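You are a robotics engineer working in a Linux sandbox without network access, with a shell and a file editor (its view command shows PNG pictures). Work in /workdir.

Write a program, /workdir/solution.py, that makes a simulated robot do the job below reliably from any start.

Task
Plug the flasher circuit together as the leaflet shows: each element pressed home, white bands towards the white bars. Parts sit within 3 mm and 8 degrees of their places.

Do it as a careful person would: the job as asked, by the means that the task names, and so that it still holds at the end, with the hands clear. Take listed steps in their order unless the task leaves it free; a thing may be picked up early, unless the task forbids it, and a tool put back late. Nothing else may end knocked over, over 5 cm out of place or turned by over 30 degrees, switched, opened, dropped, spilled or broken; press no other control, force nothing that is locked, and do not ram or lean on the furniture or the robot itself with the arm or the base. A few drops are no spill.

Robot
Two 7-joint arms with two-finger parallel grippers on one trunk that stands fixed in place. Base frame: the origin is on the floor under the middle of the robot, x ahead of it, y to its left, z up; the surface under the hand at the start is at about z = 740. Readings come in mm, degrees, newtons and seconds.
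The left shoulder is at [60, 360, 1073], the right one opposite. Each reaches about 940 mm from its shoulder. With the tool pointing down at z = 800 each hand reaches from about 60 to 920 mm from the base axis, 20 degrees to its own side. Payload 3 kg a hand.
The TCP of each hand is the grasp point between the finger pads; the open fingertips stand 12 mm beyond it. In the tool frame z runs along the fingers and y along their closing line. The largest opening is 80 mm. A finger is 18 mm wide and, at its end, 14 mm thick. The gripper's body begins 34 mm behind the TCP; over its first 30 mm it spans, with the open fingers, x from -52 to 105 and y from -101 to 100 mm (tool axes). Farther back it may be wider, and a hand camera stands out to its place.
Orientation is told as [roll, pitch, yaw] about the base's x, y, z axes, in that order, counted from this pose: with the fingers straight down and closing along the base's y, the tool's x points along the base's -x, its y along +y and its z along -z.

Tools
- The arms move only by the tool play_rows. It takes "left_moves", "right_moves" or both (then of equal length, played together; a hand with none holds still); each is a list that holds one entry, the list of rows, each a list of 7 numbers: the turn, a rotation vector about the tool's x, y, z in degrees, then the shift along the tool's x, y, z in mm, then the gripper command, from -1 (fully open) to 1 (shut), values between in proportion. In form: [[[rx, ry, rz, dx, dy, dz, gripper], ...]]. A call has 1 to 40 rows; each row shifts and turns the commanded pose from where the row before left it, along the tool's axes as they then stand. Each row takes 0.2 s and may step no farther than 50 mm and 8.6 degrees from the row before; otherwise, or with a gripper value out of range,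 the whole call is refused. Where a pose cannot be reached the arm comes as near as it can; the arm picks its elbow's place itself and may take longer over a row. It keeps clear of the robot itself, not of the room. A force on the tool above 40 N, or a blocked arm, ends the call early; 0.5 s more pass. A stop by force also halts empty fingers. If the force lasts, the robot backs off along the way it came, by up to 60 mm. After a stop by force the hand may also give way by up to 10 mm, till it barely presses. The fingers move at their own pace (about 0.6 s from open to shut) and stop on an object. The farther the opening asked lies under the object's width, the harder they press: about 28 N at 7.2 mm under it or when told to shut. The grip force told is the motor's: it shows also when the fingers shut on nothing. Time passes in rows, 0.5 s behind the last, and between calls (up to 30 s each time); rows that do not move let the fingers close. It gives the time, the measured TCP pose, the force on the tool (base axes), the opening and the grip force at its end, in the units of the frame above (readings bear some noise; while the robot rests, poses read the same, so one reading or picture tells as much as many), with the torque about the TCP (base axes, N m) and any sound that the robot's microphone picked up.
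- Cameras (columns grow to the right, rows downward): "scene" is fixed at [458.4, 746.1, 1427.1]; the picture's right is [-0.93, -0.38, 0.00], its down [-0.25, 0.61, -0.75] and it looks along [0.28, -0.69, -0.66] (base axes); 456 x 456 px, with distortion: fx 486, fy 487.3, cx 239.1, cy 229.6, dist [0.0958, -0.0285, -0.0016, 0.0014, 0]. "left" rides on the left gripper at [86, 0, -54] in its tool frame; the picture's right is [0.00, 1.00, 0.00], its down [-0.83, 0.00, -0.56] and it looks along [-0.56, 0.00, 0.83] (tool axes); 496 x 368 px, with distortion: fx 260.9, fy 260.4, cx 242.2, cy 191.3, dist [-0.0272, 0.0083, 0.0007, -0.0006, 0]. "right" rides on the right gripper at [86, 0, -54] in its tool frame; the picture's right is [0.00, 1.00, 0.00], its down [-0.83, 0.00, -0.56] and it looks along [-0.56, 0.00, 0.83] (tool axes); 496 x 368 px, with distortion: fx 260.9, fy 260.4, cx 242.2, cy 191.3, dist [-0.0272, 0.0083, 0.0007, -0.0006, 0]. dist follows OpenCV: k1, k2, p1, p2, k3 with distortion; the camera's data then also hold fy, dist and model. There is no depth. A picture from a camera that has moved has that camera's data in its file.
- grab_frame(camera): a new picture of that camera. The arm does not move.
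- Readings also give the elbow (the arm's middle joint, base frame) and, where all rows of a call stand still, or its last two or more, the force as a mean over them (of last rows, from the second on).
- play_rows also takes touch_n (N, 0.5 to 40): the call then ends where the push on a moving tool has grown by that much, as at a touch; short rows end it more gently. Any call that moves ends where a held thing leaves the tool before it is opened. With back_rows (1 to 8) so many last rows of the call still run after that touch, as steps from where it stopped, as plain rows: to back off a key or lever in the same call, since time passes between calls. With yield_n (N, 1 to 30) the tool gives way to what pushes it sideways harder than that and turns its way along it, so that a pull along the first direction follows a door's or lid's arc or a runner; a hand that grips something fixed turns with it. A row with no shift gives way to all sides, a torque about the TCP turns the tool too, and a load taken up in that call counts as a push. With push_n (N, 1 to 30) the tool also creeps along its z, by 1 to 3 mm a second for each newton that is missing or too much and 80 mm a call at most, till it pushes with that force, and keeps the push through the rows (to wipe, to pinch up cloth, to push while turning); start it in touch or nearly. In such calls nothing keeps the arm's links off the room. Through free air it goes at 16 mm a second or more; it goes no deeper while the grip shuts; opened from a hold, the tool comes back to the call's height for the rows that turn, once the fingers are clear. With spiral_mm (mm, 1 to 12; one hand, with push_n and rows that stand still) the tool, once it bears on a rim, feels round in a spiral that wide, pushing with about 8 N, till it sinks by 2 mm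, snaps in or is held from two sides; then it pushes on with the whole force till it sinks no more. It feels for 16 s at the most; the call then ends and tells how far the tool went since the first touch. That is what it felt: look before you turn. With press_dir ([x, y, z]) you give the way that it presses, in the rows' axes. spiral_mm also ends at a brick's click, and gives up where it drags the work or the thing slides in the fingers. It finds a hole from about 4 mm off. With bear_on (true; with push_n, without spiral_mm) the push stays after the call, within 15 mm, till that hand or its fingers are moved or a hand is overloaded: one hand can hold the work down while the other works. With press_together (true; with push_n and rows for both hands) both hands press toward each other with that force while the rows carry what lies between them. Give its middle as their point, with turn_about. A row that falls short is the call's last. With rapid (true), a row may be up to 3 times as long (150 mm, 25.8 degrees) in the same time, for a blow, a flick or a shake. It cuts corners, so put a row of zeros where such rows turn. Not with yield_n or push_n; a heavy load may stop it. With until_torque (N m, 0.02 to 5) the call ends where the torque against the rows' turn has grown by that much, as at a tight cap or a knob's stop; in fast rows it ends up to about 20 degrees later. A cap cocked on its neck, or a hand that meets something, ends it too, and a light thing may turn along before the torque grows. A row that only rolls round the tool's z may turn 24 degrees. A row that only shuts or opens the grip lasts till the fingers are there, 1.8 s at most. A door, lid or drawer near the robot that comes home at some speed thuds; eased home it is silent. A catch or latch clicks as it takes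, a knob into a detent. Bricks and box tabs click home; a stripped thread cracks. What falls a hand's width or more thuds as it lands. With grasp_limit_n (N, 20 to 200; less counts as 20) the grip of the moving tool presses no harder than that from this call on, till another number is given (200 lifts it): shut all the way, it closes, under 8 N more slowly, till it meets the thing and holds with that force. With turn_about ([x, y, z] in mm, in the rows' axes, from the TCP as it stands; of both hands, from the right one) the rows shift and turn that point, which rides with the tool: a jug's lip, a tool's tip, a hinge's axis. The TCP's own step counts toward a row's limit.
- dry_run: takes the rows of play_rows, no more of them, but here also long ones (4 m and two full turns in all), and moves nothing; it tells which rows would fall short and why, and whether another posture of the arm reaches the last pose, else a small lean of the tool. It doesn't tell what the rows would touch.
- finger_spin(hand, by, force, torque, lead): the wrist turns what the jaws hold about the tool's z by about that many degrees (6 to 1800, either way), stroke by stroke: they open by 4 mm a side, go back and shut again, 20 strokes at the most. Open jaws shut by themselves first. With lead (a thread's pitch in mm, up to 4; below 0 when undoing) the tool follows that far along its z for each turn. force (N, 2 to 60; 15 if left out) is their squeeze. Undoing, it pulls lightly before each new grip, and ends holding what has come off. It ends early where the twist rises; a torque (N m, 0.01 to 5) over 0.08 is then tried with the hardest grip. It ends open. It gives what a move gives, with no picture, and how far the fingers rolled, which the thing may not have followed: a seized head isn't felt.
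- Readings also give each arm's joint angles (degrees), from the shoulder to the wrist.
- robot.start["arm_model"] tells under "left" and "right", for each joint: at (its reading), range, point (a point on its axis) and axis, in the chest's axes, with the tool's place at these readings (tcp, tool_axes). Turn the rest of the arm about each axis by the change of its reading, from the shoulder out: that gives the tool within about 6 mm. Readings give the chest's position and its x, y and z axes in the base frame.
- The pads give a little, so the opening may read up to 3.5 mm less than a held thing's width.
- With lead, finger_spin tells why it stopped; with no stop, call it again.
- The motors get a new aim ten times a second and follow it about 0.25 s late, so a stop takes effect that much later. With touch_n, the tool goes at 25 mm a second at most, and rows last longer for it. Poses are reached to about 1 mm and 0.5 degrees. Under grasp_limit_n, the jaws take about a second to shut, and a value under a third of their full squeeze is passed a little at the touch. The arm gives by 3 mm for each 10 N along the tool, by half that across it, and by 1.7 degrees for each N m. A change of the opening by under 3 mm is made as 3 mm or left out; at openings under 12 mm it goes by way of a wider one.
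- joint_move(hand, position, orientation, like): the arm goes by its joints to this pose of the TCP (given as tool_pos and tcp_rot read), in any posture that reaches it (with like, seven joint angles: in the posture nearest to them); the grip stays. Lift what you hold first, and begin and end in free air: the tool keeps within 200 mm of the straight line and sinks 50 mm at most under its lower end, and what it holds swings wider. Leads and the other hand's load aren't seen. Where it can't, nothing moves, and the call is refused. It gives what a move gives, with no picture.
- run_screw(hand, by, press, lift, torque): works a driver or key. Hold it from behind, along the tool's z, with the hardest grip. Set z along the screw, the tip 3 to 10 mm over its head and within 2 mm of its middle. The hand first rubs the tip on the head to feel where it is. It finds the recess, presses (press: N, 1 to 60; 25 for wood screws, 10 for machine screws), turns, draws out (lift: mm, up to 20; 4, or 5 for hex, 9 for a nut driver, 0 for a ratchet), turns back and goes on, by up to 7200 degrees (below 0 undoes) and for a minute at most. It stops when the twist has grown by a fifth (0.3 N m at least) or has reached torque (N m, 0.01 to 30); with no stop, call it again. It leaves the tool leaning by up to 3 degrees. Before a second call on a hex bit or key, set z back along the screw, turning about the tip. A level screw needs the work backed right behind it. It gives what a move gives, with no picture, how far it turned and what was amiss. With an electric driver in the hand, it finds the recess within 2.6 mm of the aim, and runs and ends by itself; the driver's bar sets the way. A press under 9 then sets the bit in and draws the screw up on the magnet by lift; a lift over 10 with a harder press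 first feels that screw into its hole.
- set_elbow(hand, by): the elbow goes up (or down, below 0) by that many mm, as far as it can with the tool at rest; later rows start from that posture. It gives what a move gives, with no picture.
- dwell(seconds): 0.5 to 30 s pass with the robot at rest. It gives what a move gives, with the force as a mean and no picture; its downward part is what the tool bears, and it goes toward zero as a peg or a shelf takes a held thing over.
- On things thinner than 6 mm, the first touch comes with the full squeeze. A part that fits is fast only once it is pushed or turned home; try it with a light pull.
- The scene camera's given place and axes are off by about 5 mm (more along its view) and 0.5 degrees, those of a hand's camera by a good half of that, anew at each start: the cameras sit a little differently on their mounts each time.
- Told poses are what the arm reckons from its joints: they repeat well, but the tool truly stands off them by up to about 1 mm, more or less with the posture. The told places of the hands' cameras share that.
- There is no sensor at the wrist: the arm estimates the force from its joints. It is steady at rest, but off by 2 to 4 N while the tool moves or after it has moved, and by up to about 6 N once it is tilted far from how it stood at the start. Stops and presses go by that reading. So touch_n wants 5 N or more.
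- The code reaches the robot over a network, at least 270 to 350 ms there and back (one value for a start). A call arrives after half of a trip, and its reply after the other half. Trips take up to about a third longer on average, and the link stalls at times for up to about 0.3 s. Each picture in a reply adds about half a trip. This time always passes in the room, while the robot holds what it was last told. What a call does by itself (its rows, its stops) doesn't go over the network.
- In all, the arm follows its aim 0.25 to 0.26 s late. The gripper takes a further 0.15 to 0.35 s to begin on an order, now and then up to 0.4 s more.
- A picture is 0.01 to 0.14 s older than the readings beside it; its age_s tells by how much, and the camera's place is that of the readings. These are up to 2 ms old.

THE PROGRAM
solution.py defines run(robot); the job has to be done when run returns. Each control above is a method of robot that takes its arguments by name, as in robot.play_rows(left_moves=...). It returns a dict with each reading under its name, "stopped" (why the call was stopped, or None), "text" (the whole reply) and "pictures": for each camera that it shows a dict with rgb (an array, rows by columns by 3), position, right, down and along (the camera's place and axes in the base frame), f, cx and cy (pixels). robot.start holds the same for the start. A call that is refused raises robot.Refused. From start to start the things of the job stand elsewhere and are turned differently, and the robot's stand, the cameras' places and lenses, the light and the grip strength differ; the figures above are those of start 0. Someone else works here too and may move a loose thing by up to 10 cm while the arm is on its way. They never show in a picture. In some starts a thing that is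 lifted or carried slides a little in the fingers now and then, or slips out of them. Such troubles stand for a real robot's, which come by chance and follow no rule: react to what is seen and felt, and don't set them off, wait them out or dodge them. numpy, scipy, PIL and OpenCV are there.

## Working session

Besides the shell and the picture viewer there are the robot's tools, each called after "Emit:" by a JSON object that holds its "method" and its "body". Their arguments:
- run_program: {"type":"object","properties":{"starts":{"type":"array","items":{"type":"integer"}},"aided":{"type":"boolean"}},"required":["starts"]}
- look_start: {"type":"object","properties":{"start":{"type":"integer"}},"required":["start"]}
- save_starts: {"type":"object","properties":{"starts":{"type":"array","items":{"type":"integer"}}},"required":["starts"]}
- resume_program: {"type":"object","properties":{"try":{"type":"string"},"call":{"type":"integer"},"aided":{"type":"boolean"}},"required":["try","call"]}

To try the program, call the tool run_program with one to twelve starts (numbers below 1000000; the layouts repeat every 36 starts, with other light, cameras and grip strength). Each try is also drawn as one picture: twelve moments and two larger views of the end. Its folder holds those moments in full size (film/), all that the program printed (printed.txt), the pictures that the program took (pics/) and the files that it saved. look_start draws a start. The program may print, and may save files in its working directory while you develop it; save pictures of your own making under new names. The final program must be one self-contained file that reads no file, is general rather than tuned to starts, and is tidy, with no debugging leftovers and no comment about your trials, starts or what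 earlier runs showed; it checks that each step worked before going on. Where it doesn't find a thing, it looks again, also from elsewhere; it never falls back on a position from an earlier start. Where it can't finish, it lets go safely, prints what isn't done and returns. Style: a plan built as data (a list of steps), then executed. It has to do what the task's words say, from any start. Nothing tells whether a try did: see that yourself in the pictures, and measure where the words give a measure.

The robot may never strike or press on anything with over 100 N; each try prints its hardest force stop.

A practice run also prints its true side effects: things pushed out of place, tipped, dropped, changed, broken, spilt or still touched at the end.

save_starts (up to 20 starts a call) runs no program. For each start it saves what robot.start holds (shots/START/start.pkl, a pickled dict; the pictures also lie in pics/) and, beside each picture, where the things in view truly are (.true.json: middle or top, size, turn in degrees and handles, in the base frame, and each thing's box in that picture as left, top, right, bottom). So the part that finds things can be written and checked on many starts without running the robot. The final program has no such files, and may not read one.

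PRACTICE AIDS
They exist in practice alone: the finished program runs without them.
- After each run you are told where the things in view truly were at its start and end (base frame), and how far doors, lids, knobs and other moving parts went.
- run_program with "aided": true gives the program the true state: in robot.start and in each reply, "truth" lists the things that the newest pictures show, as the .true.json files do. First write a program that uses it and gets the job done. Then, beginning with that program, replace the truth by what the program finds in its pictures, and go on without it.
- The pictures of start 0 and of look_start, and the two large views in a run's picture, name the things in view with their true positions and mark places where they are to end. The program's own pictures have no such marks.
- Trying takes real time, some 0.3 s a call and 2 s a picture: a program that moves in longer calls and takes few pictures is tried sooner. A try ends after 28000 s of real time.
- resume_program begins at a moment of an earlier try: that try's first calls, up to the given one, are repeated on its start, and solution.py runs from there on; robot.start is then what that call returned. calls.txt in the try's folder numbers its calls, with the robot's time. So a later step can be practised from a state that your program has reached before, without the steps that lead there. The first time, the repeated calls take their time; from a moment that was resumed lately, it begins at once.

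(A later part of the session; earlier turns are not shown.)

```bash
cd /workdir && cat src/40_plan.py
```

```text
# ---------------------------------------------------------------- grasps

@dataclass(eq=False)
class Grasp:
    """The tool's pose in an element's frame. A rough grasp serves only to carry it to the free table."""
    pose: np.ndarray
    width: float
    flaw: float = 0.0
    rough: bool = False
    family: tuple = ()


def tool_axes(closing, approach):
    return np.array([np.cross(closing, approach), closing, approach]).T


@cache
def grasps_for(kind):
    """The firm ways to hold this kind: by its ends or by its sides."""
    half, out = kind.half, []
    pad = np.stack(np.meshgrid(np.arange(-8.5, 9), [0.0], np.arange(-9.5, 12)), -1).reshape(-1, 3)
    ways = [*product((0, 1), range(0, 360, 15), (1, -1), [0]), *product([1], (15, 30, 330, 345), (1, -1), [4.5])]
    for axis, angle, sign, height in ways:
        closing = np.eye(3)[axis]
        approach = turn(closing, angle)[:3, :3] @ -Z
        for back in np.arange(0, abs(approach) @ half + 7, 1.5):
            G = pose(tool_axes(sign * closing, approach), height * Z - back * approach)
            area = (abs(apply(G, pad)) <= half).all(1).sum()
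            if area >= 80 and clearance(G[None], PALM, kind.boxes)[0] > 2:
                flaw = 4 * max(0, 1 - area / 230) ** 2 + 0.01 * back
                out.append(Grasp(G, 2 * half[axis], flaw, family=(axis, angle, sign, height)))
    return out


@cache
def skin(kind):
    """Points all over an element, and the area that each stands for."""
    pins = [box((x - 1.8, x + 1.8), 1.8, (-kind.half[2] - PIN, -kind.half[2])) for x in kind.pins]
    points, areas = [], []
    for shape in [kind.body, *pins, *kind.boxes[2:]]:
        size = 2 * np.diag(shape)[:3]
        grid = np.array(list(product(*[np.linspace(-1, 1, 2 + int(s / 3)) for s in size])))
        grid = grid[abs(grid).max(1) == 1]
        points.append(apply(shape, grid))
        areas.append(np.full(len(grid), 2 * size @ np.roll(size, 1) / len(grid)))
    return np.float32(np.vstack(points)), np.float32(np.concatenate(areas))


def pinches(kind, poses):
    """For any tool poses in an element's frame: how wide it is between the fingers, and how poorly they would hold it."""
    points, areas = skin(kind)
    x, y, z = np.moveaxis(apply(np.float32(inv(poses)), points), -1, 0)
    swept, padded = (abs(x) < 10.3) & (z < 13.3), (abs(x) < 8) & (z < 10.5) & (z > -10)
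    reaches, touches, flaws = [], [], 0
    for out in (y, -y):
        reaches.append(np.where(swept, out, -20).max(1))
        weight = padded * areas * np.exp(np.minimum(out - reaches[-1][:, None], 0) / 1.5)
        area = weight.sum(1) + 1
        touches.append(np.c_[(weight * x).sum(1), (weight * z).sum(1)] / area[:, None])
        flaws = flaws + 60 / area + np.clip(touches[-1][:, 1] - 5, 0, None) / 4
    slant = norm(touches[0] - touches[1]) / np.maximum(reaches[0] + reaches[1], 5)
    flaws = flaws + (slant / 0.25) ** 2 + ((reaches[0] - reaches[1]) / 8) ** 2 + np.clip(-26 - z.min(1), 0, None)
    return 2 * np.clip(np.maximum(*reaches), 3, 36), flaws


def best_of_families(grasps, costs):
    """The indices of each family's cheapest grasp, cheapest first."""
    order = [k for k in np.argsort(costs) if np.isfinite(costs[k])]
    return sorted({grasps[k].family: k for k in order[::-1]}.values(), key=lambda k: costs[k])


def stacked(grasps):
    return np.array([g.pose for g in grasps]).reshape(-1, 4, 4), np.array([g.width for g in grasps]), np.array([g.flaw for g in grasps])


def tilt(poses):
    return np.degrees(np.arccos(np.clip(-poses[..., 2, 2], -1, 1)))


# ---------------------------------------------------------------- planning

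def aimed(target, distance, rpy):
    """The tool pose, so oriented, whose camera looks at the target from this distance."""
    camera = tool_pose((0, 0, 0), rpy) @ MOUNT
    return tool_pose(target - distance * camera[:3, 2] - camera[:3, 3], rpy)


@dataclass(eq=False)
class Option:
    """A way to hold an element at one pose: which hand, how, in what posture and opening, at what cost."""
    cost: float
    side: str
    grasp: Grasp
    pose: np.ndarray
    q: np.ndarray
    opening: float


class Planner:
    PASS, LAY = 2.0, 7.0

    def __init__(self, chains, board, origin=None):
        """The origin is where the board stood at first, if it has been shifted since."""
        self.chains, self.board, self.origin, self.tried = chains, board, board if origin is None else origin, []
        self.fixed = np.array([(board if name in ("mat", "board", "rail") else self.origin) @ shape for name, shape in SURROUNDINGS])

    def repetition(self, tools):
        """How much picks at these tool poses resemble the ones that have led nowhere."""
        return sum(2.5 * np.exp(((tools[..., :3, :3] * tool[:3, :3]).sum((-1, -2)) - 3) / 0.15) * (norm((tools - tool)[..., :3, 3]) < 40)
                   for tool in self.tried)

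    def options(self, side, grasps, poses, obstacles, least=1.5, plays=(10, 5)):
        """Which of these grasps work on an element at these poses (one, or one each), with room to open."""
        G, widths, flaws = stacked(grasps)
        poses = np.broadcast_to(poses, G.shape)
        tools, chain = poses @ G, self.chains[side]
        costs, openings = np.full(len(G), np.inf), widths.copy()
        floors, walls = self.fixed[:2], np.r_[self.fixed[2:], obstacles]
        live = np.flatnonzero(tilt(tools) < 62)
        live = live[clearance(tools[live], gripper(widths[live] + plays[0]), floors, 3.0) >= 0.8 * least]
        for play in plays:
            room = clearance(tools[live], bite(widths[live] + play), walls, 6.0)
            cost = np.where(room >= least, flaws[live] + (1 - room / 6) ** 2 + 0.1 * (plays[0] - play), np.inf)
            openings[live] = np.where(cost < costs[live], widths[live] + play, openings[live])
            costs[live] = np.minimum(costs[live], cost)
        live = np.array(best_of_families(grasps, costs), int)
        if not len(live):
            return []
        q, strain = chain.solve(tools[live])
        for goal in (tools[live] @ shift(0, 0, -STROKE), shift(0, 0, STROKE) @ tools[live]):
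            strain[~chain.follow(q, goal)[1]] = np.inf
        strain[chain.room(q, self.fixed) < 8] = np.inf
        across = np.maximum(-OUTWARD[side] * tools[live, 1, 3] - 100, 0)
        costs = costs[live] + 1.5 * strain + (tilt(tools[live]) / 60) ** 2 + np.where(across > 200, np.inf, (across / 120) ** 2)
        return sorted((Option(c, side, grasps[k], poses[k], posture, openings[k])
                       for c, k, posture in zip(costs, live, q) if np.isfinite(c)), key=lambda option: option.cost)

    def picks(self, part, obstacles):
        return [option for side in SIDES for option in self.options(side, grasps_for(part.kind), part.pose, obstacles)]

    def makeshifts(self, side, part, obstacles):
        """Rough picks, found by trial, for an element that leaves no room for a firm one."""
        chain, solids, back = self.chains[side], np.r_[self.fixed, obstacles], inv(part.pose)
        if chain.overreach(pose(DOWN, part.at)[None])[0] > 110:
            return []

        def score(tools):
            widths, flaws = pinches(part.kind, back @ tools)
            room = clearance(tools, bite(widths + 5), solids, 5.0)
            return -(flaws + 2 * (1 - room / 5).clip(0, 1) ** 2 + 2 * (2 - room).clip(0) + (tilt(tools) / 50) ** 4
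                     + 0.3 * chain.overreach(tools).clip(0) + self.repetition(tools))

        rng, herds, count = np.random.default_rng(len(self.tried)), 8, 1600
        yaws = (np.arange(count) // (count // herds) + rng.random(count)) * 360 / herds
        tools = np.tile(np.eye(4), (count, 1, 1))
        tools[:, :3, :3] = Rotation.from_euler("zxy", np.c_[yaws, rng.normal(0, 18, (count, 2))], degrees=True).as_matrix() @ DOWN
        tools[:, :3, 3] = part.at + rng.normal(0, 3, (count, 3)) + 6 * Z
        tools, _ = evolve(score, tools.reshape(herds, -1, 4, 4), zip(np.geomspace(4, 0.4, 14), np.geomspace(12, 1.2, 14)), 50, rng)
        grasps = [Grasp(G, width, flaw, True, (k,)) for k, (G, width, flaw) in enumerate(zip(back @ tools, *pinches(part.kind, back @ tools))) if flaw < 12]
        return self.options(side, grasps, part.pose, obstacles, 0.6)

    def seats(self, kind, place):
        """The poses that an element may have in its place."""
        seat = self.board @ place @ shift(0, 0, kind.half[2])
        return [seat] if kind.banded else [seat, seat @ turn(Z, 180)]

    def plugs(self, side, kind, place, grasps, obstacles, least=2.0):
        firm = [g for g in grasps if not g.rough]
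        out = [option for seat in self.seats(kind, place) for option in self.options(side, firm, seat, obstacles, least, (9, 6))]
        for option in out:
            option.cost += (tilt(option.pose @ option.grasp.pose) / 45) ** 2 + 1.5 * (abs(option.grasp.pose[0, 1]) > 0.5)
        return sorted(out, key=lambda option: option.cost)

    def free_spots(self, parts):
        """Places on the bare table before the mat that both hands reach, best first."""
        front = apply(self.board, -150 * X)[0]
        spots = np.array([(x, y, self.board[2, 3] + TABLE) for x in np.arange(400, front - 55, 20) for y in range(-160, 161, 20)])
        room = np.min([norm((spots - part.at)[:, :2]) for part in parts] + [np.full(len(spots), 140)], 0)
        costs = (1 - room / 140) ** 2 * 6 + ((spots[:, 0] - 450) / 100) ** 2 + (spots[:, 1] / 200) ** 2
        return spots[np.argsort(costs)]

    def lays(self, side, kind, grasp, spot, obstacles, found=None):
        """Ways to lay a held element on its side at the spot; a rough hold may also set it down as it was found, or anyhow."""
        rests = [turn(X, 90), turn(X, -90)]
        if grasp.rough:
            rests += [pose(DOWN @ grasp.pose[:3, :3].T)] + ([] if found is None else [pose(found[:3, :3])])
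        poses = np.array([turn(Z, yaw) @ rest for rest in rests for yaw in range(0, 360, 30)])
        heights = 0.8 - lowest(poses, kind.boxes)
        drops = np.maximum(1.5 - lowest(poses @ grasp.pose, gripper(grasp.width + 14)) - heights, 0) * grasp.rough
        poses[:, :3, 3] = spot + np.outer(heights + drops, Z)
        copies = [replace(grasp, family=(k,)) for k in range(len(poses))]
        out = self.options(side, copies, poses, obstacles, 0.5, (14, 8))
        for option in out:
            option.cost += 3 * abs(option.pose[2, [0, 2]]).sum() + 0.2 * option.pose[0, 0] ** 2 + drops[option.grasp.family]
            option.grasp = grasp
        return sorted(out, key=lambda option: option.cost)

    def lookouts(self, side, point, distance, obstacles, count):
        """Tool poses and postures that show this point from directions that differ, and their cost."""
        chain, solids = self.chains[side], np.r_[self.fixed, obstacles]
        tools = np.array([aimed(point, distance + more, (0, pitch, yaw))
                          for more in (0, 50) for pitch in (-15, 0, 20) for yaw in range(-135, 136, 27)])
        q, strain = chain.solve(tools)
        eyes, spots = (tools @ MOUNT)[:, :3, 3], point + 7 * CORNERS + 4 * Z
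        hidden = np.array([(cast(eye, unit(spots - eye), solids)[0] < norm(point - eye) - 22).mean() for eye in eyes])
        costs = strain + 4 * hidden + norm(eyes - point) / 100 + np.maximum(-OUTWARD[side] * tools[:, 1, 3] - 100, 0) / 60
        costs[(clearance(tools, gripper(80.0), solids, 25.0) < 20) | (chain.room(q, self.fixed) < 25)] = np.inf
        chosen, total = [], 0.0
        for _ in range(count):
            k = costs.argmin()
            total += min(costs[k], 9)
            if np.isfinite(costs[k]):
                chosen.append((tools[k], q[k]))
                costs = costs + 3 * np.exp(-(norm(unit(eyes - point) - unit(eyes[k] - point)) / 0.45) ** 2)
        return total, sorted(chosen, key=lambda lookout: lookout[1][6])

    @staticmethod
    def takers(giver, grasps):
        """For each of these grasps: how far its hand stays from the giver's while they change over."""
        G, widths, _ = stacked(grasps)
        taker = np.concatenate([gripper(widths + 10, STROKE), fingers(widths)], -3)
        return clearance(G, taker, giver.pose @ np.r_[gripper(giver.width + 8, STROKE), fingers(giver.width)], 10.0)

    def meeting(self, side, giver, taker, obstacles):
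        """Where over the table one hand can give an element to the other: its pose and both postures."""
        a, b = -giver.pose[:3, 2], -taker.pose[:3, 2]
        apart = unit(a - b) * OUTWARD[side]
        up = unit(a + b + 0.01 * giver.pose[:3, 0])
        up = unit(up - apart * (up @ apart))
        level = pose(np.array([np.cross(apart, up), apart, up]))
        x = np.clip(self.board[0, 3] - 190, 450, 500)
        poses = np.array([shift(x, 0, self.board[2, 3] + height) @ turn(Z, yaw) @ turn(X, roll) @ turn(Y, pitch) @ level
                          for height in (90, 140) for yaw in (-30, 0, 30) for roll in (-20, 0, 20) for pitch in (-70, -40, -10, 20)])
        costs, postures = (poses[:, 2, 3] - self.board[2, 3]) / 200, []
        solids = np.r_[self.fixed, obstacles]
        for hand, grasp in ((side, giver), (OTHER[side], taker)):
            chain, tools = self.chains[hand], poses @ grasp.pose
            q, strain = chain.solve(tools)
            strain[~chain.follow(q, tools @ shift(0, 0, -STROKE - 20))[1]] = np.inf
            strain[(clearance(tools, gripper(grasp.width + 10, STROKE), solids, 25.0) < 20) | (chain.room(q, self.fixed) < 30)] = np.inf
            costs += strain
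            postures.append(q)
        best = (costs := costs + self.crowding(side, *postures)).argmin()
        return (poses[best], postures[0][best], postures[1][best]) if np.isfinite(costs[best]) else None

    def crowding(self, side, q, other_q, least=30):
        """The cost of this arm and the other standing in these postures at once."""
        (one, radii), (two, _) = self.chains[side].balls(q), self.chains[OTHER[side]].balls(other_q)
        apart = (norm(one[:, :, None] - two[:, None]) - radii[:, None] - radii).min((1, 2))
        return np.where(apart < least, np.inf, np.maximum(1 - apart / (least + 50), 0))

    def straddle(self, part):
        """How far off a rail's middle an element's pins reach across it, where they may clamp it; infinite if they don't."""
        place = inv(self.board) @ part.pose
        x, y, z = apply(place, (2 - PIN - part.kind.half[2]) * Z)
        across = abs(place[1, 0]) > 0.985 and z < RAIL_TOP and RAIL_ENDS[0] < x < RAIL_ENDS[1]
        return abs(y - np.array(RAILS)).min() if across else np.inf

    def shoves(self, part):
        """Ways for the fingers, astride a rail, to push an element off its near end: the hand, its poses, its postures."""
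        (x, y, _), ways = apply(inv(self.board), part.at), []
        for side, yaw, lean in product(SIDES, (0, 180), (0, 4, 8)):
            hand = turn(Y, -lean) @ shift(9, 0, 12) @ turn(Z, yaw) @ pose(DOWN)
            tools = np.array([self.board @ shift(at + part.kind.half[1], y, MAT + 4) @ hand
                              for at in np.linspace(x + 6, RAIL_ENDS[0] - 28, 20)])
            q, strain = self.chains[side].solve(tools)
            if np.isfinite(strain).all() and clearance(tools, gripper(FORK), self.fixed).min() > 2:
                ways.append((strain.max() + (OUTWARD[side] * y < 0) + lean / 10, side, tools, q))
        return [way[1:] for way in sorted(ways, key=lambda way: way[0])]

    def steadier(self, side, tools, postures, obstacles):
        """Where the other hand can press the mat down, near these poses of this hand but clear of them, or None."""
        chain = self.chains[OTHER[side]]
        spots = [shift(x, y, MAT + 3) for x in (-138, -122, -80, -40, 0, 40, 80, 122, 150) for y in np.arange(-315, 316, 15)]
        hands = [turn(X, OUTWARD[side] * lean) @ turn(Y, -back) @ shift(0, 0, 12) @ turn(Z, yaw) @ pose(DOWN)
                 for lean, back, yaw in product((15, 30), (0, 20), range(0, 360, 45))]
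        stays = (self.board @ np.array(spots)[:, None] @ np.array(hands)).reshape(-1, 4, 4)
        stays = stays[norm(stays[:, None, :3, 3] - tools[:, :3, 3]).min(1) < 260]
        hand, busy = gripper(0.0, STROKE), (tools[:, None] @ gripper(40.0, STROKE)).reshape(-1, 4, 4)
        for shape, solids, least in ((hand, self.fixed[2:], 4), (hand, obstacles, 6), (PALM, self.fixed[:2], 6), (hand, busy, 30)):
            stays = stays[clearance(stays, shape, solids, least + 1.0) > least]
        if not len(stays):
            return None
        ready, costs = chain.solve(stays @ shift(0, 0, -STROKE))
        costs += norm(stays[:, None, :3, 3] - tools[:, :3, 3]).min(1) ** 2 / 80 ** 2
        costs += np.max([self.crowding(OTHER[side], ready, q[None], 65) for q in postures], 0)
        costs[~chain.follow(ready, stays)[1]] = np.inf
        return stays[costs.argmin()] if np.isfinite(costs.min()) else None


class Errand:
    """Works out the cheapest way to bring an element of one kind from a hand into one place."""

    def __init__(self, planner, kind, place, parts):
        self.planner, self.kind, self.place = planner, kind, place
        self.obstacles, self.spot = boxes_of(parts), planner.free_spots(parts)[0]
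        firm = grasps_for(kind)
        self.plugs = {side: [] if place is None else planner.plugs(side, kind, place, firm, self.obstacles) for side in SIDES}
        rests, table = [shift(0, 0, kind.half[1]) @ turn(X, roll) for roll in (90, -90)], [box(500, 500, (-50, 0))]
        laying = [g for g in firm if g.family[0] == 0 and
                  any(tilt(r @ g.pose) < 46 and clearance((r @ g.pose)[None], gripper(g.width), table)[0] > 2 for r in rests)]
        self.layers, others = ([grasps[k] for k in best_of_families(grasps, stacked(grasps)[2])] for grasps in (laying, firm))
        self.go_betweens, self.sequels = list(dict.fromkeys(self.layers + others)), {}

    def direct(self, side, grasp):
        if self.place is None:
            return []
        return [(option.cost, [("plug", option)]) for option in self.planner.plugs(side, self.kind, self.place, [grasp], self.obstacles, 1.0)[:1]]

    def passed(self, side, grasp):
        """By way of the other hand."""
        plugs = self.plugs[OTHER[side]]
        room = self.planner.takers(grasp, [option.grasp for option in plugs])
        return [(Planner.PASS + option.cost + (1 - r / 10) ** 2, [("pass", option.grasp), ("plug", option)])
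                for option, r in zip(plugs, room) if r >= 2]

    def laid(self, side, grasp, found):
        """By way of the free table, which is of little use to what already lies flat there."""
        idle = found is not None and abs(found[2, 1]) > 0.99 and norm(found[:3, 3] - self.spot) < 25
        return [(Planner.LAY + 0.3 * option.cost + 4 * idle, [("lay", option)])
                for option in self.planner.lays(side, self.kind, grasp, self.spot, self.obstacles, found)[:1]]

    def roundabout(self, side, grasp):
        """By way of the other hand, which gives it back or lays it down."""
        out, other = [], OTHER[side]
        for taker, room in zip(self.go_betweens, self.planner.takers(grasp, self.go_betweens)):
            if room >= 2:
                if (other, taker) not in self.sequels:
                    self.sequels[other, taker] = self.passed(other, taker) or (self.laid(other, taker, None) if taker in self.layers else [])
                out += [(cost + Planner.PASS + taker.flaw + (1 - room / 10) ** 2, [("pass", taker)] + moves)
                        for cost, moves in self.sequels[other, taker]]
        return out

    def onward(self, side, grasp, found=None, limit=np.inf):
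        """The cost and the moves from holding the element so; no moves if there is no way under the limit."""
        ways = [(limit, [])]
        if not grasp.rough:
            ways += self.direct(side, grasp) + self.passed(side, grasp)
        if min(cost for cost, _ in ways) > Planner.LAY:
            ways += self.laid(side, grasp, found)
        if min(cost for cost, _ in ways) > Planner.LAY + 2 and not grasp.rough:
            ways += self.roundabout(side, grasp)
        return min(ways, key=lambda way: way[0])

    def route(self, part):
        """The cost and the moves for a lying element; grasps like the ones tried before cost more."""
        best = np.inf, []
        for rough in (False, True):
            picks = ([pick for side in SIDES for pick in self.planner.makeshifts(side, part, self.obstacles)] if rough
                     else self.planner.picks(part, self.obstacles))
            for pick in picks:
                pick.cost += self.planner.repetition(pick.pose @ pick.grasp.pose)
            for pick in sorted(picks, key=lambda option: option.cost)[:40]:
                if pick.cost < best[0]:
                    cost, moves = self.onward(pick.side, pick.grasp, part.pose, best[0] - pick.cost)
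                    if moves:
                        best = pick.cost + cost, [("pick", pick)] + moves
            if best[0] < Planner.LAY + 4:
                break
        return best
```

```bash
cd /workdir && cat src/50_arms.py
```

```text
# ---------------------------------------------------------------- moving the arms

class Arms:
    """The robot's controls, in calibrated poses."""
    DETOURS = ((0, 0), (60, 0), (0, 60), (60, 60), (130, 0), (0, 130), (130, 130))

    def __init__(self, robot):
        self.robot, self.state = robot, robot.start
        self.chains = {side: Chain(robot.start, side) for side in SIDES}
        self.aims = {side: self.told(side) for side in SIDES}
        self.openings = dict.fromkeys(SIDES, 80.0)
        self.mounts, self.offsets = dict.fromkeys(SIDES, MOUNT), dict.fromkeys(SIDES, np.zeros(3))
        self.lens_shifts = {side: robot.start["pictures"][side]["position"] - (self.told(side) @ MOUNT)[:3, 3] for side in SIDES}

    def told(self, side):
        return tool_pose(self.state[side + "_tool_pos"], self.state[side + "_tcp_rot"])

    def tool(self, side):
        return shift(self.offsets[side]) @ self.told(side)

    def joints(self, side):
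        return np.radians(self.state[side + "_joint angles"])

    def gap(self, side):
        return self.state[side + "_finger_gap"]

    def force(self, side):
        return np.array(self.state[side + "_wrist_force"])

    def hand(self, side):
        return self.tool(side) @ gripper(self.gap(side))

    def look(self, side):
        view = View(self.robot.grab_frame(camera=side)["pictures"][side])
        view.tool = shift(self.offsets[side] - self.lens_shifts[side]) @ view.camera @ inv(MOUNT)
        view.camera = view.tool @ self.mounts[side]
        view.hands = np.r_[view.tool @ fingers(self.gap(side)), self.hand(OTHER[side])]
        return view

    def play(self, side, steps, **options):
        """Plays rows (shift, then turn); tells why they were stopped, if they were."""
        rows = [[*map(float, step[3:]), *map(float, step[:3]), 1 - self.openings[side] / 40] for step in steps]
        try:
            self.state = self.robot.play_rows(**{side + "_moves": [rows]}, **options)
        except self.robot.Refused as refusal:
            raise Trouble(f"the {side} arm refused its rows: {refusal}") from None
        for step in steps:
            self.aims[side] = self.aims[side] @ nudge(step)
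        if self.state["stopped"] or "push_n" in options or not within(self.aims[side], self.told(side), 6, 4):
            self.aims[side] = self.told(side)
        return self.state["stopped"]

    def glide(self, side, *goals, pace=25.0, **options):
        """Goes straight from goal to goal, at so many mm a row; tells why it was stopped, if it was."""
        steps, at = [], self.aims[side]
        for goal in goals:
            whole = difference(at, shift(-self.offsets[side]) @ goal)
            count = int(max(norm(whole[:3]) / pace, norm(whole[3:]) / 6)) + 1
            poses = [at @ nudge(whole * k / count) for k in range(count + 1)]
            steps += [difference(a, b) for a, b in zip(poses, poses[1:])]
            at = poses[-1]
        for first in range(0, len(steps), 40):
            if self.play(side, steps[first:first + 40], **options):
                break
        return self.state["stopped"]

    def creep(self, side, way, rows, **options):
        """Shifts the hand evenly by this vector, in so many rows."""
        return self.play(side, np.tile(np.r_[way @ self.told(side)[:3, :3] / rows, 0, 0, 0], (rows, 1)), **options)

    def grip(self, side, opening):
        """Brings the fingers to this opening, or shuts them; gives the gap then read."""
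        if opening and 1 < abs(opening - self.gap(side)) < 3.5:
            self.grip(side, opening + (8 if opening < 72 else -8))
        if not opening or abs(opening - self.gap(side)) > 1:
            self.openings[side] = float(opening)
            self.play(side, [np.zeros(6)])
        return self.gap(side)

    def swing(self, side, goal, q, splits=3):
        """Goes by the joints, in shorter legs if the robot finds no way for the whole; tells whether it got there."""
        aim = shift(-self.offsets[side]) @ goal
        rpy = Rotation.from_matrix(aim[:3, :3] @ DOWN).as_euler("xyz", degrees=True)
        try:
            self.state = self.robot.joint_move(hand=side, position=aim[:3, 3].tolist(), orientation=rpy.tolist(),
                                               like=np.degrees(q).tolist())
        except self.robot.Refused:
            if not splits:
                return False
            halfway = (self.joints(side) + q) / 2
            return (self.swing(side, self.chains[side].forward(halfway[None])[0][0], halfway, splits - 1)
                    and self.swing(side, goal, q, splits - 1))
        self.aims[side] = self.told(side) if self.state["stopped"] else aim
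        if self.state["stopped"]:
            raise Trouble(f"the {side} arm was stopped on its way: {self.state['stopped']}")
        return True

    def passable(self, side, start, end, shape, solids, margin):
        """Do the hand's shape and the arm stay clear between these postures, without swinging wide?"""
        chain, q = self.chains[side], np.linspace(start, end, 40)
        tools = chain.forward(q)[0]
        at = tools[:, :3, 3]
        way = np.cumsum(np.r_[0, norm(np.diff(apply(tools, 60 * np.eye(3)), axis=0)).max(1)])
        if norm(np.cross(at - at[0], unit(at[-1] - at[0]))).max() > 220:
            return False
        return all((room >= np.minimum(margin, np.minimum(room[0] + 0.1 * way, room[-1] + 0.1 * (way[-1] - way))) - 2).all()
                   for room in (clearance(tools, shape, solids, margin), chain.room(q, solids)))

    def raised(self, side, tool, q, height):
        """A pose and posture above these, and nearer to the shoulder if the arm is stretched; none if out of reach."""
        chain = self.chains[side]
        inward = chain.points[0] - tool[:3, 3]
        tool = shift(height * (Z + 0.5 * unit(inward * [1, 1, 0]) * (norm(inward) > 650))) @ tool
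        q, reached = chain.follow(q[None], tool[None])
        return [(tool, q[0])] if height and reached[0] else []

    def travel(self, side, goal, q, solids, load=()):
        """Goes to this pose and posture through free air, by way of higher poses where need be."""
        if within(self.tool(side), goal, 1.5, 1):
            return
        shape, refusals = np.r_[gripper(self.gap(side)), np.reshape(load, (-1, 4, 4))], 0
        hubs = np.array([tool_pose((500, y * OUTWARD[side], z), (0, 0, 0)) for y, z in ((200, 940), (330, 1040))])
        middles = [[]] + [[hub] for hub in zip(hubs, self.chains[side].solve(hubs)[0])]
        for margin, middle, (up, down) in product((25.0, 8.0), middles, self.DETOURS):
            route = self.raised(side, self.tool(side), self.joints(side), up) + middle + self.raised(side, goal, q, down) + [(goal, q)]
            postures = [self.joints(side)] + [posture for _, posture in route]
            if refusals < 3 and all(self.passable(side, a, b, shape, solids, margin) for a, b in zip(postures, postures[1:])):
                if all(self.swing(side, *leg) for leg in route):
                    return
                refusals += 1
        raise Trouble(f"no clear way for the {side} arm")
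```

```bash
cd /workdir && cat src/60_job.py
```

```text
# ---------------------------------------------------------------- the job

# Looks for the left hand (mirrored for the right): a point in the board's frame, the distance, the tool's orientation.
BOARD_LOOKS = [((-20, 20, 0), 210, (-30, 5, 0)), ((-30, 40, 0), 210, (0, 5, 45)), ((-30, 20, 0), 200, (0, -20, 0)),
               ((-10, 20, 0), 230, (0, 10, -10)), ((-30, 30, 0), 170, (0, 8, -80))]
TABLE_LOOKS = [((110, 80, MAT), 270, (0, 0, -15)), ((100, 270, MAT), 270, (0, 5, 0)), ((50, 270, MAT), 260, (0, 5, -70)),
               ((-50, 280, MAT), 260, (0, 22, 0)), ((-120, 270, MAT), 260, (0, 10, 60)), ((-200, 260, MAT), 260, (0, 25, 0)),
               ((-200, 70, MAT), 260, (0, 25, 0)), ((-180, 90, MAT), 260, (0, 10, -80))]
CORNER_SPOTS = [(170, 230), (170, -230), (140, 0), (60, 330), (60, -330), (-90, 330), (-90, -330), (0, 170), (0, -170),
                (0, 0), (-230, 0), (-250, 250), (-250, -250)]

# How far an element may have strayed (mm and degrees): as it lies, in the fingers (tool axes), in its seat.
LYING, HELD, SEATED = np.array([[4, 4, 0.4, 0.7, 0.7, 6], [4, 0.4, 4, 0.6, 8, 0.6], [1.5, 1.5, 2.5, 3, 3, 3]])
HOVER = 45.0


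class Surprise(Trouble):
    """The board does not look as it should."""


def place_of(step):
    _, x, y, yaw = LEAFLET[step]
    return shift(x, y, 0) @ turn(Z, yaw)


class Job:
    """What is known of the elements, and the steps that change it."""

    def __init__(self, robot):
        self.arms, self.board, self.planner = Arms(robot), None, None
        self.loose, self.seated, self.views, self.doubted = [], {}, [], set()
        self.holder, self.held, self.grasp = None, None, None

    # ------------------------------------------------------------ moving

    def parts(self, *but):
        return [part for part in self.loose + list(self.seated.values()) if part not in but]

    def nearby(self, part):
        return boxes_of(other for other in self.parts(part) if norm(other.at - part.at) < 200)

    def load(self, side):
        return inv(self.grasp.pose) @ self.held.kind.boxes if side == self.holder else np.zeros((0, 4, 4))

    def solids(self, side):
        """All that this hand has to stay clear of."""
        other = np.r_[self.arms.hand(OTHER[side]), self.arms.tool(OTHER[side]) @ self.load(OTHER[side])]
        if self.planner is None:
            return np.r_[other, [box(1500, 1500, (0, 850))]]
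        return np.r_[other, self.planner.fixed, boxes_of(self.parts())]

    def go(self, side, tool, q=None, alone=True):
        if alone:
            self.park(OTHER[side])
        if q is None:
            (q,), (strain,) = self.arms.chains[side].solve(tool)
            if not np.isfinite(strain):
                raise Trouble(f"out of the {side} arm's reach")
        self.arms.travel(side, tool, q, self.solids(side), self.load(side))

    def park(self, side):
        self.go(side, tool_pose((420, 440 * OUTWARD[side], 980), (0, 0, 0)), alone=False)

    def hover(self, side, tool, q):
        """Goes to this pose, or as near above it as leaves room for a swing."""
        self.park(OTHER[side])
        shape = np.r_[gripper(self.arms.gap(side)), self.load(side)]
        tools = np.array([shift(0, 0, up) @ tool for up in (0, 15, 30, 45, 60)])
        postures, reached = self.arms.chains[side].follow(np.tile(q, (len(tools), 1)), tools)
        best = (clearance(tools, shape, self.solids(side), 10.0) - 100 * ~reached).argmax()
        self.go(side, tools[best], postures[best])

    def back_off(self, side):
        self.arms.glide(side, self.arms.tool(side) @ shift(0, 0, -STROKE))

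    def release(self, side, opening):
        """Opens the fingers and draws them back."""
        self.arms.grip(side, min(80.0, opening))
        if self.holder == side:
            self.holder = self.held = self.grasp = None
        self.back_off(side)

    def hold_mat(self, side, stay, drag):
        """Presses the mat down with shut fingers at this pose, and stays so, braced by the drag."""
        if not within(self.arms.tool(side), stay, 30, 10):
            self.arms.grip(side, 0)
            self.go(side, stay @ shift(0, 0, -STROKE), alone=False)
            self.arms.glide(side, stay, touch_n=7)
        self.arms.creep(side, drag, 5, push_n=25, press_dir=(-stay[2, :3]).tolist(), bear_on=True)

    # ------------------------------------------------------------ seeing

    def look(self, side):
        view = self.arms.look(side)
        even_out(view, self.board)
        return view

    def visit(self, side, lookouts):
        """The views from those of these tool poses (with their postures, if known) that can be reached."""
        views = []
        for tool, q in lookouts:
            try:
                self.go(side, tool, q)
                views.append(self.look(side))
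            except Trouble as trouble:
                print(f"  a look is left out: {trouble}")
        return views

    def tour(self, side, looks):
        mirror = np.array([1, OUTWARD[side], 1])
        self.arms.grip(side, 80)
        return self.visit(side, [(aimed(apply(self.board, point * mirror), distance, rpy * mirror * OUTWARD[side]), None)
                                 for point, distance, rpy in looks])

    def close_ups(self, point, distance):
        """Three views of a point, from different directions."""
        obstacles = boxes_of(part for part in self.parts() if norm(part.at - point) > 15)
        ways = {side: self.planner.lookouts(side, point, distance, obstacles, 3) for side in SIDES}
        side = min(SIDES, key=lambda side: ways[side][0] + abs(self.arms.tool(side)[1, 3]) / 300)
        return self.visit(side, ways[side][1])

    def missing(self):
        kinds = [kind for kind, *_ in LEAFLET]
        for part in self.parts() + [self.held] * (self.held is not None):
            kinds.remove(part.kind)
        return kinds

    def take_stock(self, views):
        """Forgets the elements that these views do not show where they were, and looks for all that are missing."""
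        for part in list(self.loose):
            chosen = clear_views(views, part.at, np.r_[self.planner.fixed, self.nearby(part)])
            if len(chosen) >= 2:
                seen = refit(chosen, part, np.eye(3), LYING, self.board, self.nearby(part))
                if (seen.trust < 0.35 or not within(part.pose, seen.pose, 4.5, 10)) and part in self.loose:
                    self.examine(part)
        if views and self.missing():
            found = search(views, self.board, self.missing(), self.parts())
            self.loose += found
            for part in found:
                if part.score < CERTAIN or part.margin < 0.12:
                    self.examine(part)

    def examine(self, part):
        """Fits a lying element afresh to close views, or forgets it if they do not show it. Gives the views."""
        views = self.close_ups(part.at, 165)
        if len(views) >= 2:
            seen = fit(views, part.kind, part.at, self.board, self.nearby(part), part.pose)
            part.pose, part.score, part.margin = seen.pose, seen.score, seen.margin
            if part.trust < 0.38 or any(norm(other.at - part.at) < 12 for other in self.parts(part)):
                self.loose.remove(part)
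        return views

    def survey(self):
        self.take_stock([view for side in SIDES for view in self.tour(side, TABLE_LOOKS + BOARD_LOOKS[2:4])])

    def comb(self):
        """Looks into every corner while an element is missing."""
        for x, y in CORNER_SPOTS:
            if self.missing():
                self.take_stock(self.close_ups(apply(self.board, np.array([x, y, MAT])), 190))

    def check_hold(self, views):
        """Learns from these views how the element sits in the fingers; tells whether it sits as a firm grasp should."""
        tool = views[0].tool
        expected, axes, slack = replace(self.held, pose=tool @ inv(self.grasp.pose)), tool[:3, :3], HELD
        if len(views) == 1:
            # One view tells neither distance nor turn well, so it only corrects a shift across its line of sight.
            sight = unit(np.cross(axes[:, 1], expected.at - views[0].camera[:3, 3]))
            axes, slack = tool_axes(axes[:, 1], sight), HELD * [0.1, 1, 0.7, 1, 0.12, 1]
        seen = refit(views, expected, axes, slack, self.board, boxes_of(self.parts()))
        firm = seen.trust > 0.12 and seen.margin > -0.5 and (len(views) > 1 or within(expected.pose, seen.pose, 5, 6))
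        self.grasp = replace(self.grasp, pose=inv(seen.pose) @ tool, rough=not firm)
        return firm

    def find_seat(self, view, step, seat):
        """Where the hand has to aim for this seat, by the sockets that its camera shows."""
        which, pixels = find_rings(view, self.board, 6.0)
        due = rings_due(view, self.board, np.r_[view.tool @ self.load(self.holder), boxes_of(self.parts())])
        lacking = np.setdiff1d(due, which)
        covered = (norm(SOCKETS[lacking] - place_of(step)[:3, 3]) < 11).any()
        if step not in self.doubted and (covered or len(lacking) > len(due) / 2):
            self.doubted.add(step)
            raise Surprise("the sockets are not to be seen where they should be")
        return view.camera @ inv(register(view, self.board, which, pixels)) @ seat

    def check_seat(self, step, views):
        """Counts an element as loose again if these views, and then closer ones, show it out of its seat."""
        part = self.seated[step]

        def sits(views, mm, degrees):
            seen = refit(views, part, np.eye(3), SEATED, self.board, self.nearby(part))
            return seen.trust > 0.25 and within(part.pose, seen.pose, mm, degrees)

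        if not (views and sits(views, 5, 10)):
            views = self.close_ups(part.at, 165)
            if len(views) >= 2 and not sits(views, 6, 15):
                self.loose.append(self.seated.pop(step))
                raise Trouble(f"the {part.kind.name} is not in its seat")

    # ------------------------------------------------------------ handling one element

    def still_held(self):
        if self.arms.gap(self.holder) < 4:
            raise Trouble(f"the {self.held.kind.name} is not in the fingers")

    def lift_off(self, side, part, tool):
        """Begins the lift. Pins that pinch a rail are drawn so slowly that they slide out and do not lift the mat."""
        arms, weight = self.arms, self.arms.force(side)[2]
        arms.glide(side, shift(0, 0, 5) @ tool, pace=3)
        if self.planner.straddle(part) < 14 or weight - arms.force(side)[2] > 4:
            arms.glide(side, shift(0, 0, PIN + 4) @ tool, pace=0.06)
            if weight - arms.force(side)[2] > 7:
                arms.glide(side, shift(0, 0, 2) @ tool, pace=3)
                raise Trouble(f"the {part.kind.name} is stuck")

    def pick(self, part, option):
        side, grasp, arms = option.side, option.grasp, self.arms
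        self.planner.tried.append(part.pose @ grasp.pose)
        arms.grip(side, option.opening)
        self.hover(side, part.pose @ grasp.pose @ shift(0, 0, -STROKE), option.q)
        seen = refit([self.look(side)], part, np.eye(3), LYING, self.board, self.nearby(part))
        if seen.trust > 0.3 and seen.margin > -0.2 and within(part.pose, seen.pose, 7, 12):
            part.pose = seen.pose
        elif part not in self.doubted:
            self.doubted.add(part)
            raise Trouble(f"the {part.kind.name} does not lie as expected")
        self.doubted.discard(part)
        tool = part.pose @ grasp.pose
        if clearance(tool[None], bite(option.opening), np.r_[self.planner.fixed, self.nearby(part)])[0] < -0.7:
            raise Trouble(f"no room to grasp the {part.kind.name} so")
        arms.glide(side, tool @ shift(0, 0, -STROKE), tool, touch_n=8)
        if not within(arms.tool(side), tool, 3.5, 5):
            raise Trouble(f"the fingers did not get round the {part.kind.name}")
        gap = arms.grip(side, 0)
        self.lift_off(side, part, tool)
        self.loose.remove(part)
        self.holder, self.held = side, part
        self.grasp = replace(grasp, rough=grasp.rough or abs(gap + 0.6 - grasp.width) > 1.5)
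        self.still_held()
        arms.glide(side, shift(0, 0, STROKE) @ tool, pace=15)
        self.still_held()

    def hand_over(self, grasp):
        giver, taker, arms = self.holder, OTHER[self.holder], self.arms
        meeting = self.planner.meeting(giver, self.grasp, grasp, boxes_of(self.parts()))
        if meeting is None:
            raise Trouble("the hands find no way to meet")
        at, giver_q, taker_q = meeting
        self.go(giver, at @ self.grasp.pose, giver_q)
        self.still_held()
        arms.grip(taker, grasp.width + 10)
        ready = at @ grasp.pose @ shift(0, 0, -STROKE - 20)
        self.go(taker, ready, arms.chains[taker].follow(taker_q[None], ready[None])[0][0], alone=False)
        views = [self.look(giver), self.look(taker)]
        self.still_held()
        if not self.check_hold(views) or self.planner.takers(self.grasp, [grasp])[0] < 0.5:
            return
        tool = views[0].tool @ inv(self.grasp.pose) @ grasp.pose
        arms.glide(taker, tool @ shift(0, 0, -45))
        arms.glide(taker, tool, touch_n=8)
        if not within(arms.tool(taker), tool, 3, 5) or abs(arms.grip(taker, 0) + 0.6 - grasp.width) > 2:
            self.release(taker, grasp.width + 10)
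            raise Trouble(f"the {taker} hand did not get hold of the {self.held.kind.name}")
        opening, self.holder, self.grasp = self.grasp.width + 9, taker, grasp
        self.release(giver, opening)
        self.park(giver)
        self.still_held()

    def lay(self, option):
        side, part, arms = self.holder, self.held, self.arms
        tool = option.pose @ self.grasp.pose
        self.hover(side, shift(0, 0, HOVER) @ tool, option.q)
        self.still_held()
        arms.glide(side, shift(0, 0, HOVER) @ tool, tool, touch_n=7)
        self.still_held()
        part.pose = shift(0, 0, self.board[2, 3] + TABLE - lowest(option.pose, part.kind.boxes)) @ option.pose
        self.release(side, max(option.opening, arms.gap(side) + 8))
        self.loose.append(part)
        seen = refit([self.look(side)], part, np.eye(3), LYING, self.board, self.nearby(part))
        if seen.trust > 0.6 and seen.margin > 0.1 and abs(part.pose[2, 1]) > 0.99 and within(part.pose, seen.pose, 5, 10):
            part.pose = seen.pose
        else:
            self.examine(part)
            if part not in self.loose:
                raise Trouble(f"the {part.kind.name} did not stay where it was laid")

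    def press(self, tool, opening, spiral):
        """Feels the pins into their sockets and presses till they snap; gives how high the hand stays over this pose."""
        side, arms, down = self.holder, self.arms, (-tool[2, :3]).tolist()
        arms.play(side, np.zeros((3, 6)), push_n=25, spiral_mm=spiral, press_dir=down)
        for regrip in (False, True, True, None):
            height = (arms.tool(side) - tool)[2, 3]
            if "snap" in str(arms.state.get("heard")):
                return 0.0
            if regrip is None or abs(height) > PIN - 3.5:
                return height
            if regrip:
                # Pins that are partly in would lift the board; let go, they come to stand as the sockets want them.
                arms.grip(side, opening)
                arms.glide(side, shift(0, 0, max(height, 1.5)) @ tool)
                arms.grip(side, 0)
                self.still_held()
            arms.play(side, np.zeros((15, 6)), push_n=30, press_dir=down)

    def plug(self, option, step):
        side, arms, kind = self.holder, self.arms, self.held.kind
        self.hover(side, shift(0, 0, HOVER) @ option.pose @ self.grasp.pose, option.q)
        for spiral in (3, 5):
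            self.still_held()
            view = self.look(side)
            if not (self.check_hold([view]) and self.planner.plugs(side, kind, place_of(step), [self.grasp], boxes_of(self.parts()), 0.0)):
                return
            tool = self.find_seat(view, step, option.pose) @ self.grasp.pose
            arms.glide(side, shift(0, 0, HOVER) @ tool, shift(0, 0, PIN + 9) @ tool)
            self.still_held()
            arms.glide(side, shift(0, 0, PIN + 2.5) @ tool, touch_n=8)
            self.still_held()
            if self.press(tool, option.opening, spiral) <= PIN - 3.5:
                self.held.pose, self.seated[step] = option.pose, self.held
                self.release(side, option.opening)
                self.check_seat(step, [self.look(side)])
                return self.planner.tried.clear()
            arms.glide(side, shift(0, 0, HOVER) @ tool, pace=12)
        raise Trouble(f"the pins of the {kind.name} do not find their sockets")

    def shove(self, part):
        """Clears the way for an element that clamps a rail, and slides it off the rail's end."""
        for side, tools, postures in self.planner.shoves(part):
            sweep = np.r_[(tools[:, None] @ gripper(FORK)).reshape(-1, 4, 4), shift(-25, 0, 0) @ tools @ inv(tools[0]) @ part.boxes[0]]
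            for other in list(self.loose):
                if other is not part and other in self.loose and clearance(other.pose[None], other.kind.boxes, sweep)[0] < 2:
                    self.set_aside(other)
            stay = self.planner.steadier(side, tools[::4], postures[::4], boxes_of(self.parts()))
            if stay is not None and clearance(tools, gripper(FORK), boxes_of(self.parts(part))).min() > 1:
                return self.push_along(side, tools[0], tools[-1], stay)
        raise Trouble(f"no way to slide the {part.kind.name} off its rail")

    def push_along(self, side, start, end, stay):
        """Pushes from pose to pose, as slowly as keeps the force moderate, while the other hand holds the mat down."""
        arms, helper, way = self.arms, OTHER[side], unit((end - start)[:3, 3])
        arms.grip(side, FORK)
        self.go(side, start @ shift(0, 0, -STROKE))
        arms.glide(side, start, touch_n=7)
        for _ in range(150):
            rest, push = (end - arms.tool(side))[:3, 3], -arms.force(side) @ way
            if arms.force(helper)[2] < 15:
                self.hold_mat(helper, stay, -5 * way)
            elif rest @ way < (-10 if push > 8 else 0):
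                break
            arms.creep(side, np.clip((42 - push) / 8, 0, 4) * way + 0.4 * (rest - rest @ way * way), 40)
        for hand in (helper, side):
            self.back_off(hand)
            self.park(hand)

    def carry(self, errand, step):
        """Makes the cheapest next move with the held element, till it is out of the hands."""
        actions = {"pass": self.hand_over, "lay": self.lay, "plug": lambda option: self.plug(option, step)}
        for _ in range(5):
            moves = errand.onward(self.holder, self.grasp, self.held.pose)[1]
            if not moves:
                break
            move, how = moves[0]
            actions[move](how)
            if self.held is None:
                return
        raise Trouble(f"no way on with the {self.held.kind.name}")

    def put_down(self):
        """Lays whatever is held on the free table."""
        self.grasp = replace(self.grasp, rough=True)
        options = [option for spot in self.planner.free_spots(self.parts())[:24:8]
                   for option in self.planner.lays(self.holder, self.held.kind, self.grasp, spot, boxes_of(self.parts()))]
        if not options:
            raise Trouble(f"no place to lay the {self.held.kind.name} down")
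        self.lay(min(options, key=lambda option: option.cost))

    def free_the_hands(self):
        """Gets both hands away from whatever they are near, and empty."""
        arms = self.arms
        if self.held is not None and arms.gap(self.holder) < 4:
            self.holder = self.held = self.grasp = None
        for side in sorted(SIDES, key=lambda side: side == self.holder):
            tool = arms.tool(side)
            if side == self.holder:
                if tool[2, 3] < self.board[2, 3] + 50:
                    arms.glide(side, shift(0, 0, HOVER) @ tool, pace=12)
                self.put_down()
            elif clearance(tool[None], gripper(arms.gap(side)), self.solids(side), 25.0)[0] < 12:
                self.release(side, arms.gap(side) + 8 * (arms.openings[side] == 0))

    def recover(self, part, trouble):
        """After a trouble: frees the hands, and finds out anew how things lie."""
        near = part.at if self.holder is None else self.arms.tool(self.holder)[:3, 3]
        handled = self.held is not None
        self.free_the_hands()
        if part in self.loose and not handled:
            self.take_stock(self.examine(part))
        if self.missing():
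            self.take_stock(self.close_ups(np.r_[near[:2], self.board[2, 3] + MAT], 250))
        if self.missing() or isinstance(trouble, Surprise):
            self.survey()

    def attempt(self, part, errand, moves, step=None):
        """Picks the element up and carries it on; whatever happens, ends with empty hands."""
        print(f"  {part.kind.name}, {moves[0][1].side} hand: {', '.join(move for move, _ in moves)}")
        try:
            self.pick(part, moves[0][1])
            self.carry(errand, step)
        except Trouble as trouble:
            for _ in range(3):
                print(f"  {trouble}")
                try:
                    return self.recover(part, trouble)
                except Trouble as another:
                    trouble = another
            raise trouble

    def set_aside(self, part):
        """Moves an element to the free table; tells whether there was a way."""
        errand = Errand(self.planner, part.kind, None, self.parts(part))
        moves = errand.route(part)[1]
        if moves:
            self.attempt(part, errand, moves)
        return bool(moves)

    def in_the_way(self, part, cost, step):
        """The other loose elements that should be moved before this one goes to its place."""
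        place = (self.board @ place_of(step))[:3, 3]
        for other in sorted(self.loose, key=lambda other: min(norm(other.at - part.at), norm(other.at - place)))[:5]:
            if other is not part:
                if norm(other.at - place) < 55 and (abs(apply(inv(self.board), other.at)[:2]) < (105, 147)).all():
                    yield other
                elif cost > 12 and Errand(self.planner, part.kind, place_of(step), self.parts(part, other)).route(part)[0] < cost - 2:
                    yield other

    # ------------------------------------------------------------ the plan's steps

    def find_the_board(self):
        views = []
        for x, y in ((540, 200), (600, 120), (480, 280)):
            for side in SIDES:
                self.go(side, tool_pose((x, y * OUTWARD[side], 1000), (0, 0, -25 * OUTWARD[side])), alone=False)
                views.append((side, self.arms.look(side)))
            self.board = find_board([view for _, view in views[-2:]])
            if self.board is not None:
                self.planner, self.views = Planner(self.arms.chains, self.board), views
                return
        raise Trouble("the board is not to be seen")

    def calibrate_cameras(self, origin=None):
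        arms, shots, others = self.arms, self.views, []
        for side in SIDES:
            shots += [(side, view) for view in self.tour(side, BOARD_LOOKS)]
            others += [(side, view) for view in self.tour(side, TABLE_LOOKS)]
        self.board, arms.mounts, offsets = calibrate(shots, self.board)
        arms.offsets = {side: arms.offsets[side] + offsets[side] for side in SIDES}
        self.planner, self.views = Planner(arms.chains, self.board, origin), [view for _, view in shots + others]
        for side, view in shots + others:
            view.tool = shift(offsets[side]) @ view.tool
            view.camera = view.tool @ arms.mounts[side]
            even_out(view, self.board)

    def find_the_elements(self):
        self.take_stock(self.views)
        self.views = []
        self.comb()

    def free_the_rails(self):
        """Frees the elements that clamp a rail; as that shakes the mat, all is then measured anew."""
        for _ in range(3):
            for part in [part for part in self.loose if self.planner.straddle(part) < 4][:1]:
                print(f"  {part.kind.name}: slide it off its rail")
                self.shove(part)
                self.loose, origin = [], self.planner.origin
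                self.find_the_board()
                self.calibrate_cameras(origin)
                self.find_the_elements()

    def make_room(self):
        """Sets aside the elements that the growing circuit would shut in."""
        for part in list(self.loose):
            if part in self.loose and (abs(apply(inv(self.board), part.at)[:2]) < (210, 260)).all():
                last = max(k for k, (kind, *_) in enumerate(LEAFLET) if kind is part.kind)
                built = [Part(LEAFLET[k][0], self.planner.seats(LEAFLET[k][0], place_of(k))[0]) for k in range(last)]
                later = Errand(self.planner, part.kind, None, built).route(part)[0]
                if later > 10.5 and Errand(self.planner, part.kind, None, self.parts(part)).route(part)[0] < later - 1:
                    self.set_aside(part)

    def place(self, step):
        kind = LEAFLET[step][0]
        for _ in range(10):
            if step in self.seated:
                return
            for look in (self.survey, self.comb):
                if all(part.kind is not kind for part in self.loose):
                    look()
            routes = []
            for part in self.loose:
                if part.kind is kind:
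                    errand = Errand(self.planner, kind, place_of(step), self.parts(part))
                    routes.append((*errand.route(part), part, errand))
            if not routes:
                raise Trouble(f"no {kind.name} is to be seen")
            cost, moves, part, errand = min(routes, key=lambda route: route[0])
            if not any(self.set_aside(other) for other in self.in_the_way(part, cost, step)):
                if moves:
                    self.attempt(part, errand, moves, step)
                else:
                    self.planner.tried.append(part.pose)
                    self.take_stock(self.examine(part))
        if step not in self.seated:
            raise Trouble(f"the {kind.name} could not be plugged in")

    def check_the_circuit(self):
        views = [view for side in SIDES for view in self.tour(side, BOARD_LOOKS[1:4])]
        for step, part in list(self.seated.items()):
            try:
                self.check_seat(step, clear_views(views, part.at + 8 * Z, self.nearby(part)))
            except Trouble as trouble:
                print(f"  {trouble}")
                self.recover(part, trouble)

    def withdraw(self):
        try:
            if self.planner is not None:
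                self.free_the_hands()
        finally:
            if self.held is not None:
                self.arms.glide(self.holder, shift(0, 0, -250) @ self.arms.tool(self.holder), touch_n=7)
                self.release(self.holder, self.arms.gap(self.holder) + 10)
            for side in SIDES:
                self.park(side)


# The plan: each entry holds a step and its arguments. The job cannot go on without the steps that prepare it.
PREPARATION = [(Job.find_the_board,), (Job.calibrate_cameras,)]
PLUGGING = [(Job.place, step) for step in range(len(LEAFLET))]
PLAN = [*PREPARATION, (Job.find_the_elements,), (Job.free_the_rails,), (Job.make_room,), *PLUGGING, (Job.check_the_circuit,), *PLUGGING]


def carry_out(job, action, *arguments):
    """Runs one step of the plan; tells whether it worked."""
    try:
        action(job, *arguments)
    except Trouble as trouble:
        print(f"Step {action.__name__} failed: {trouble}")
        return False
    return True


def run(robot):
    job = Job(robot)
    for entry in PLAN:
        if not carry_out(job, *entry) and (entry in PREPARATION or job.held is not None):
            break
    carry_out(job, Job.withdraw)
    undone = [f"{kind.name} at ({x}, {y})" for step, (kind, x, y, _) in enumerate(LEAFLET) if step not in job.seated]
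    print("Not done: " + ", ".join(undone) if undone else "All elements are plugged in.")
```

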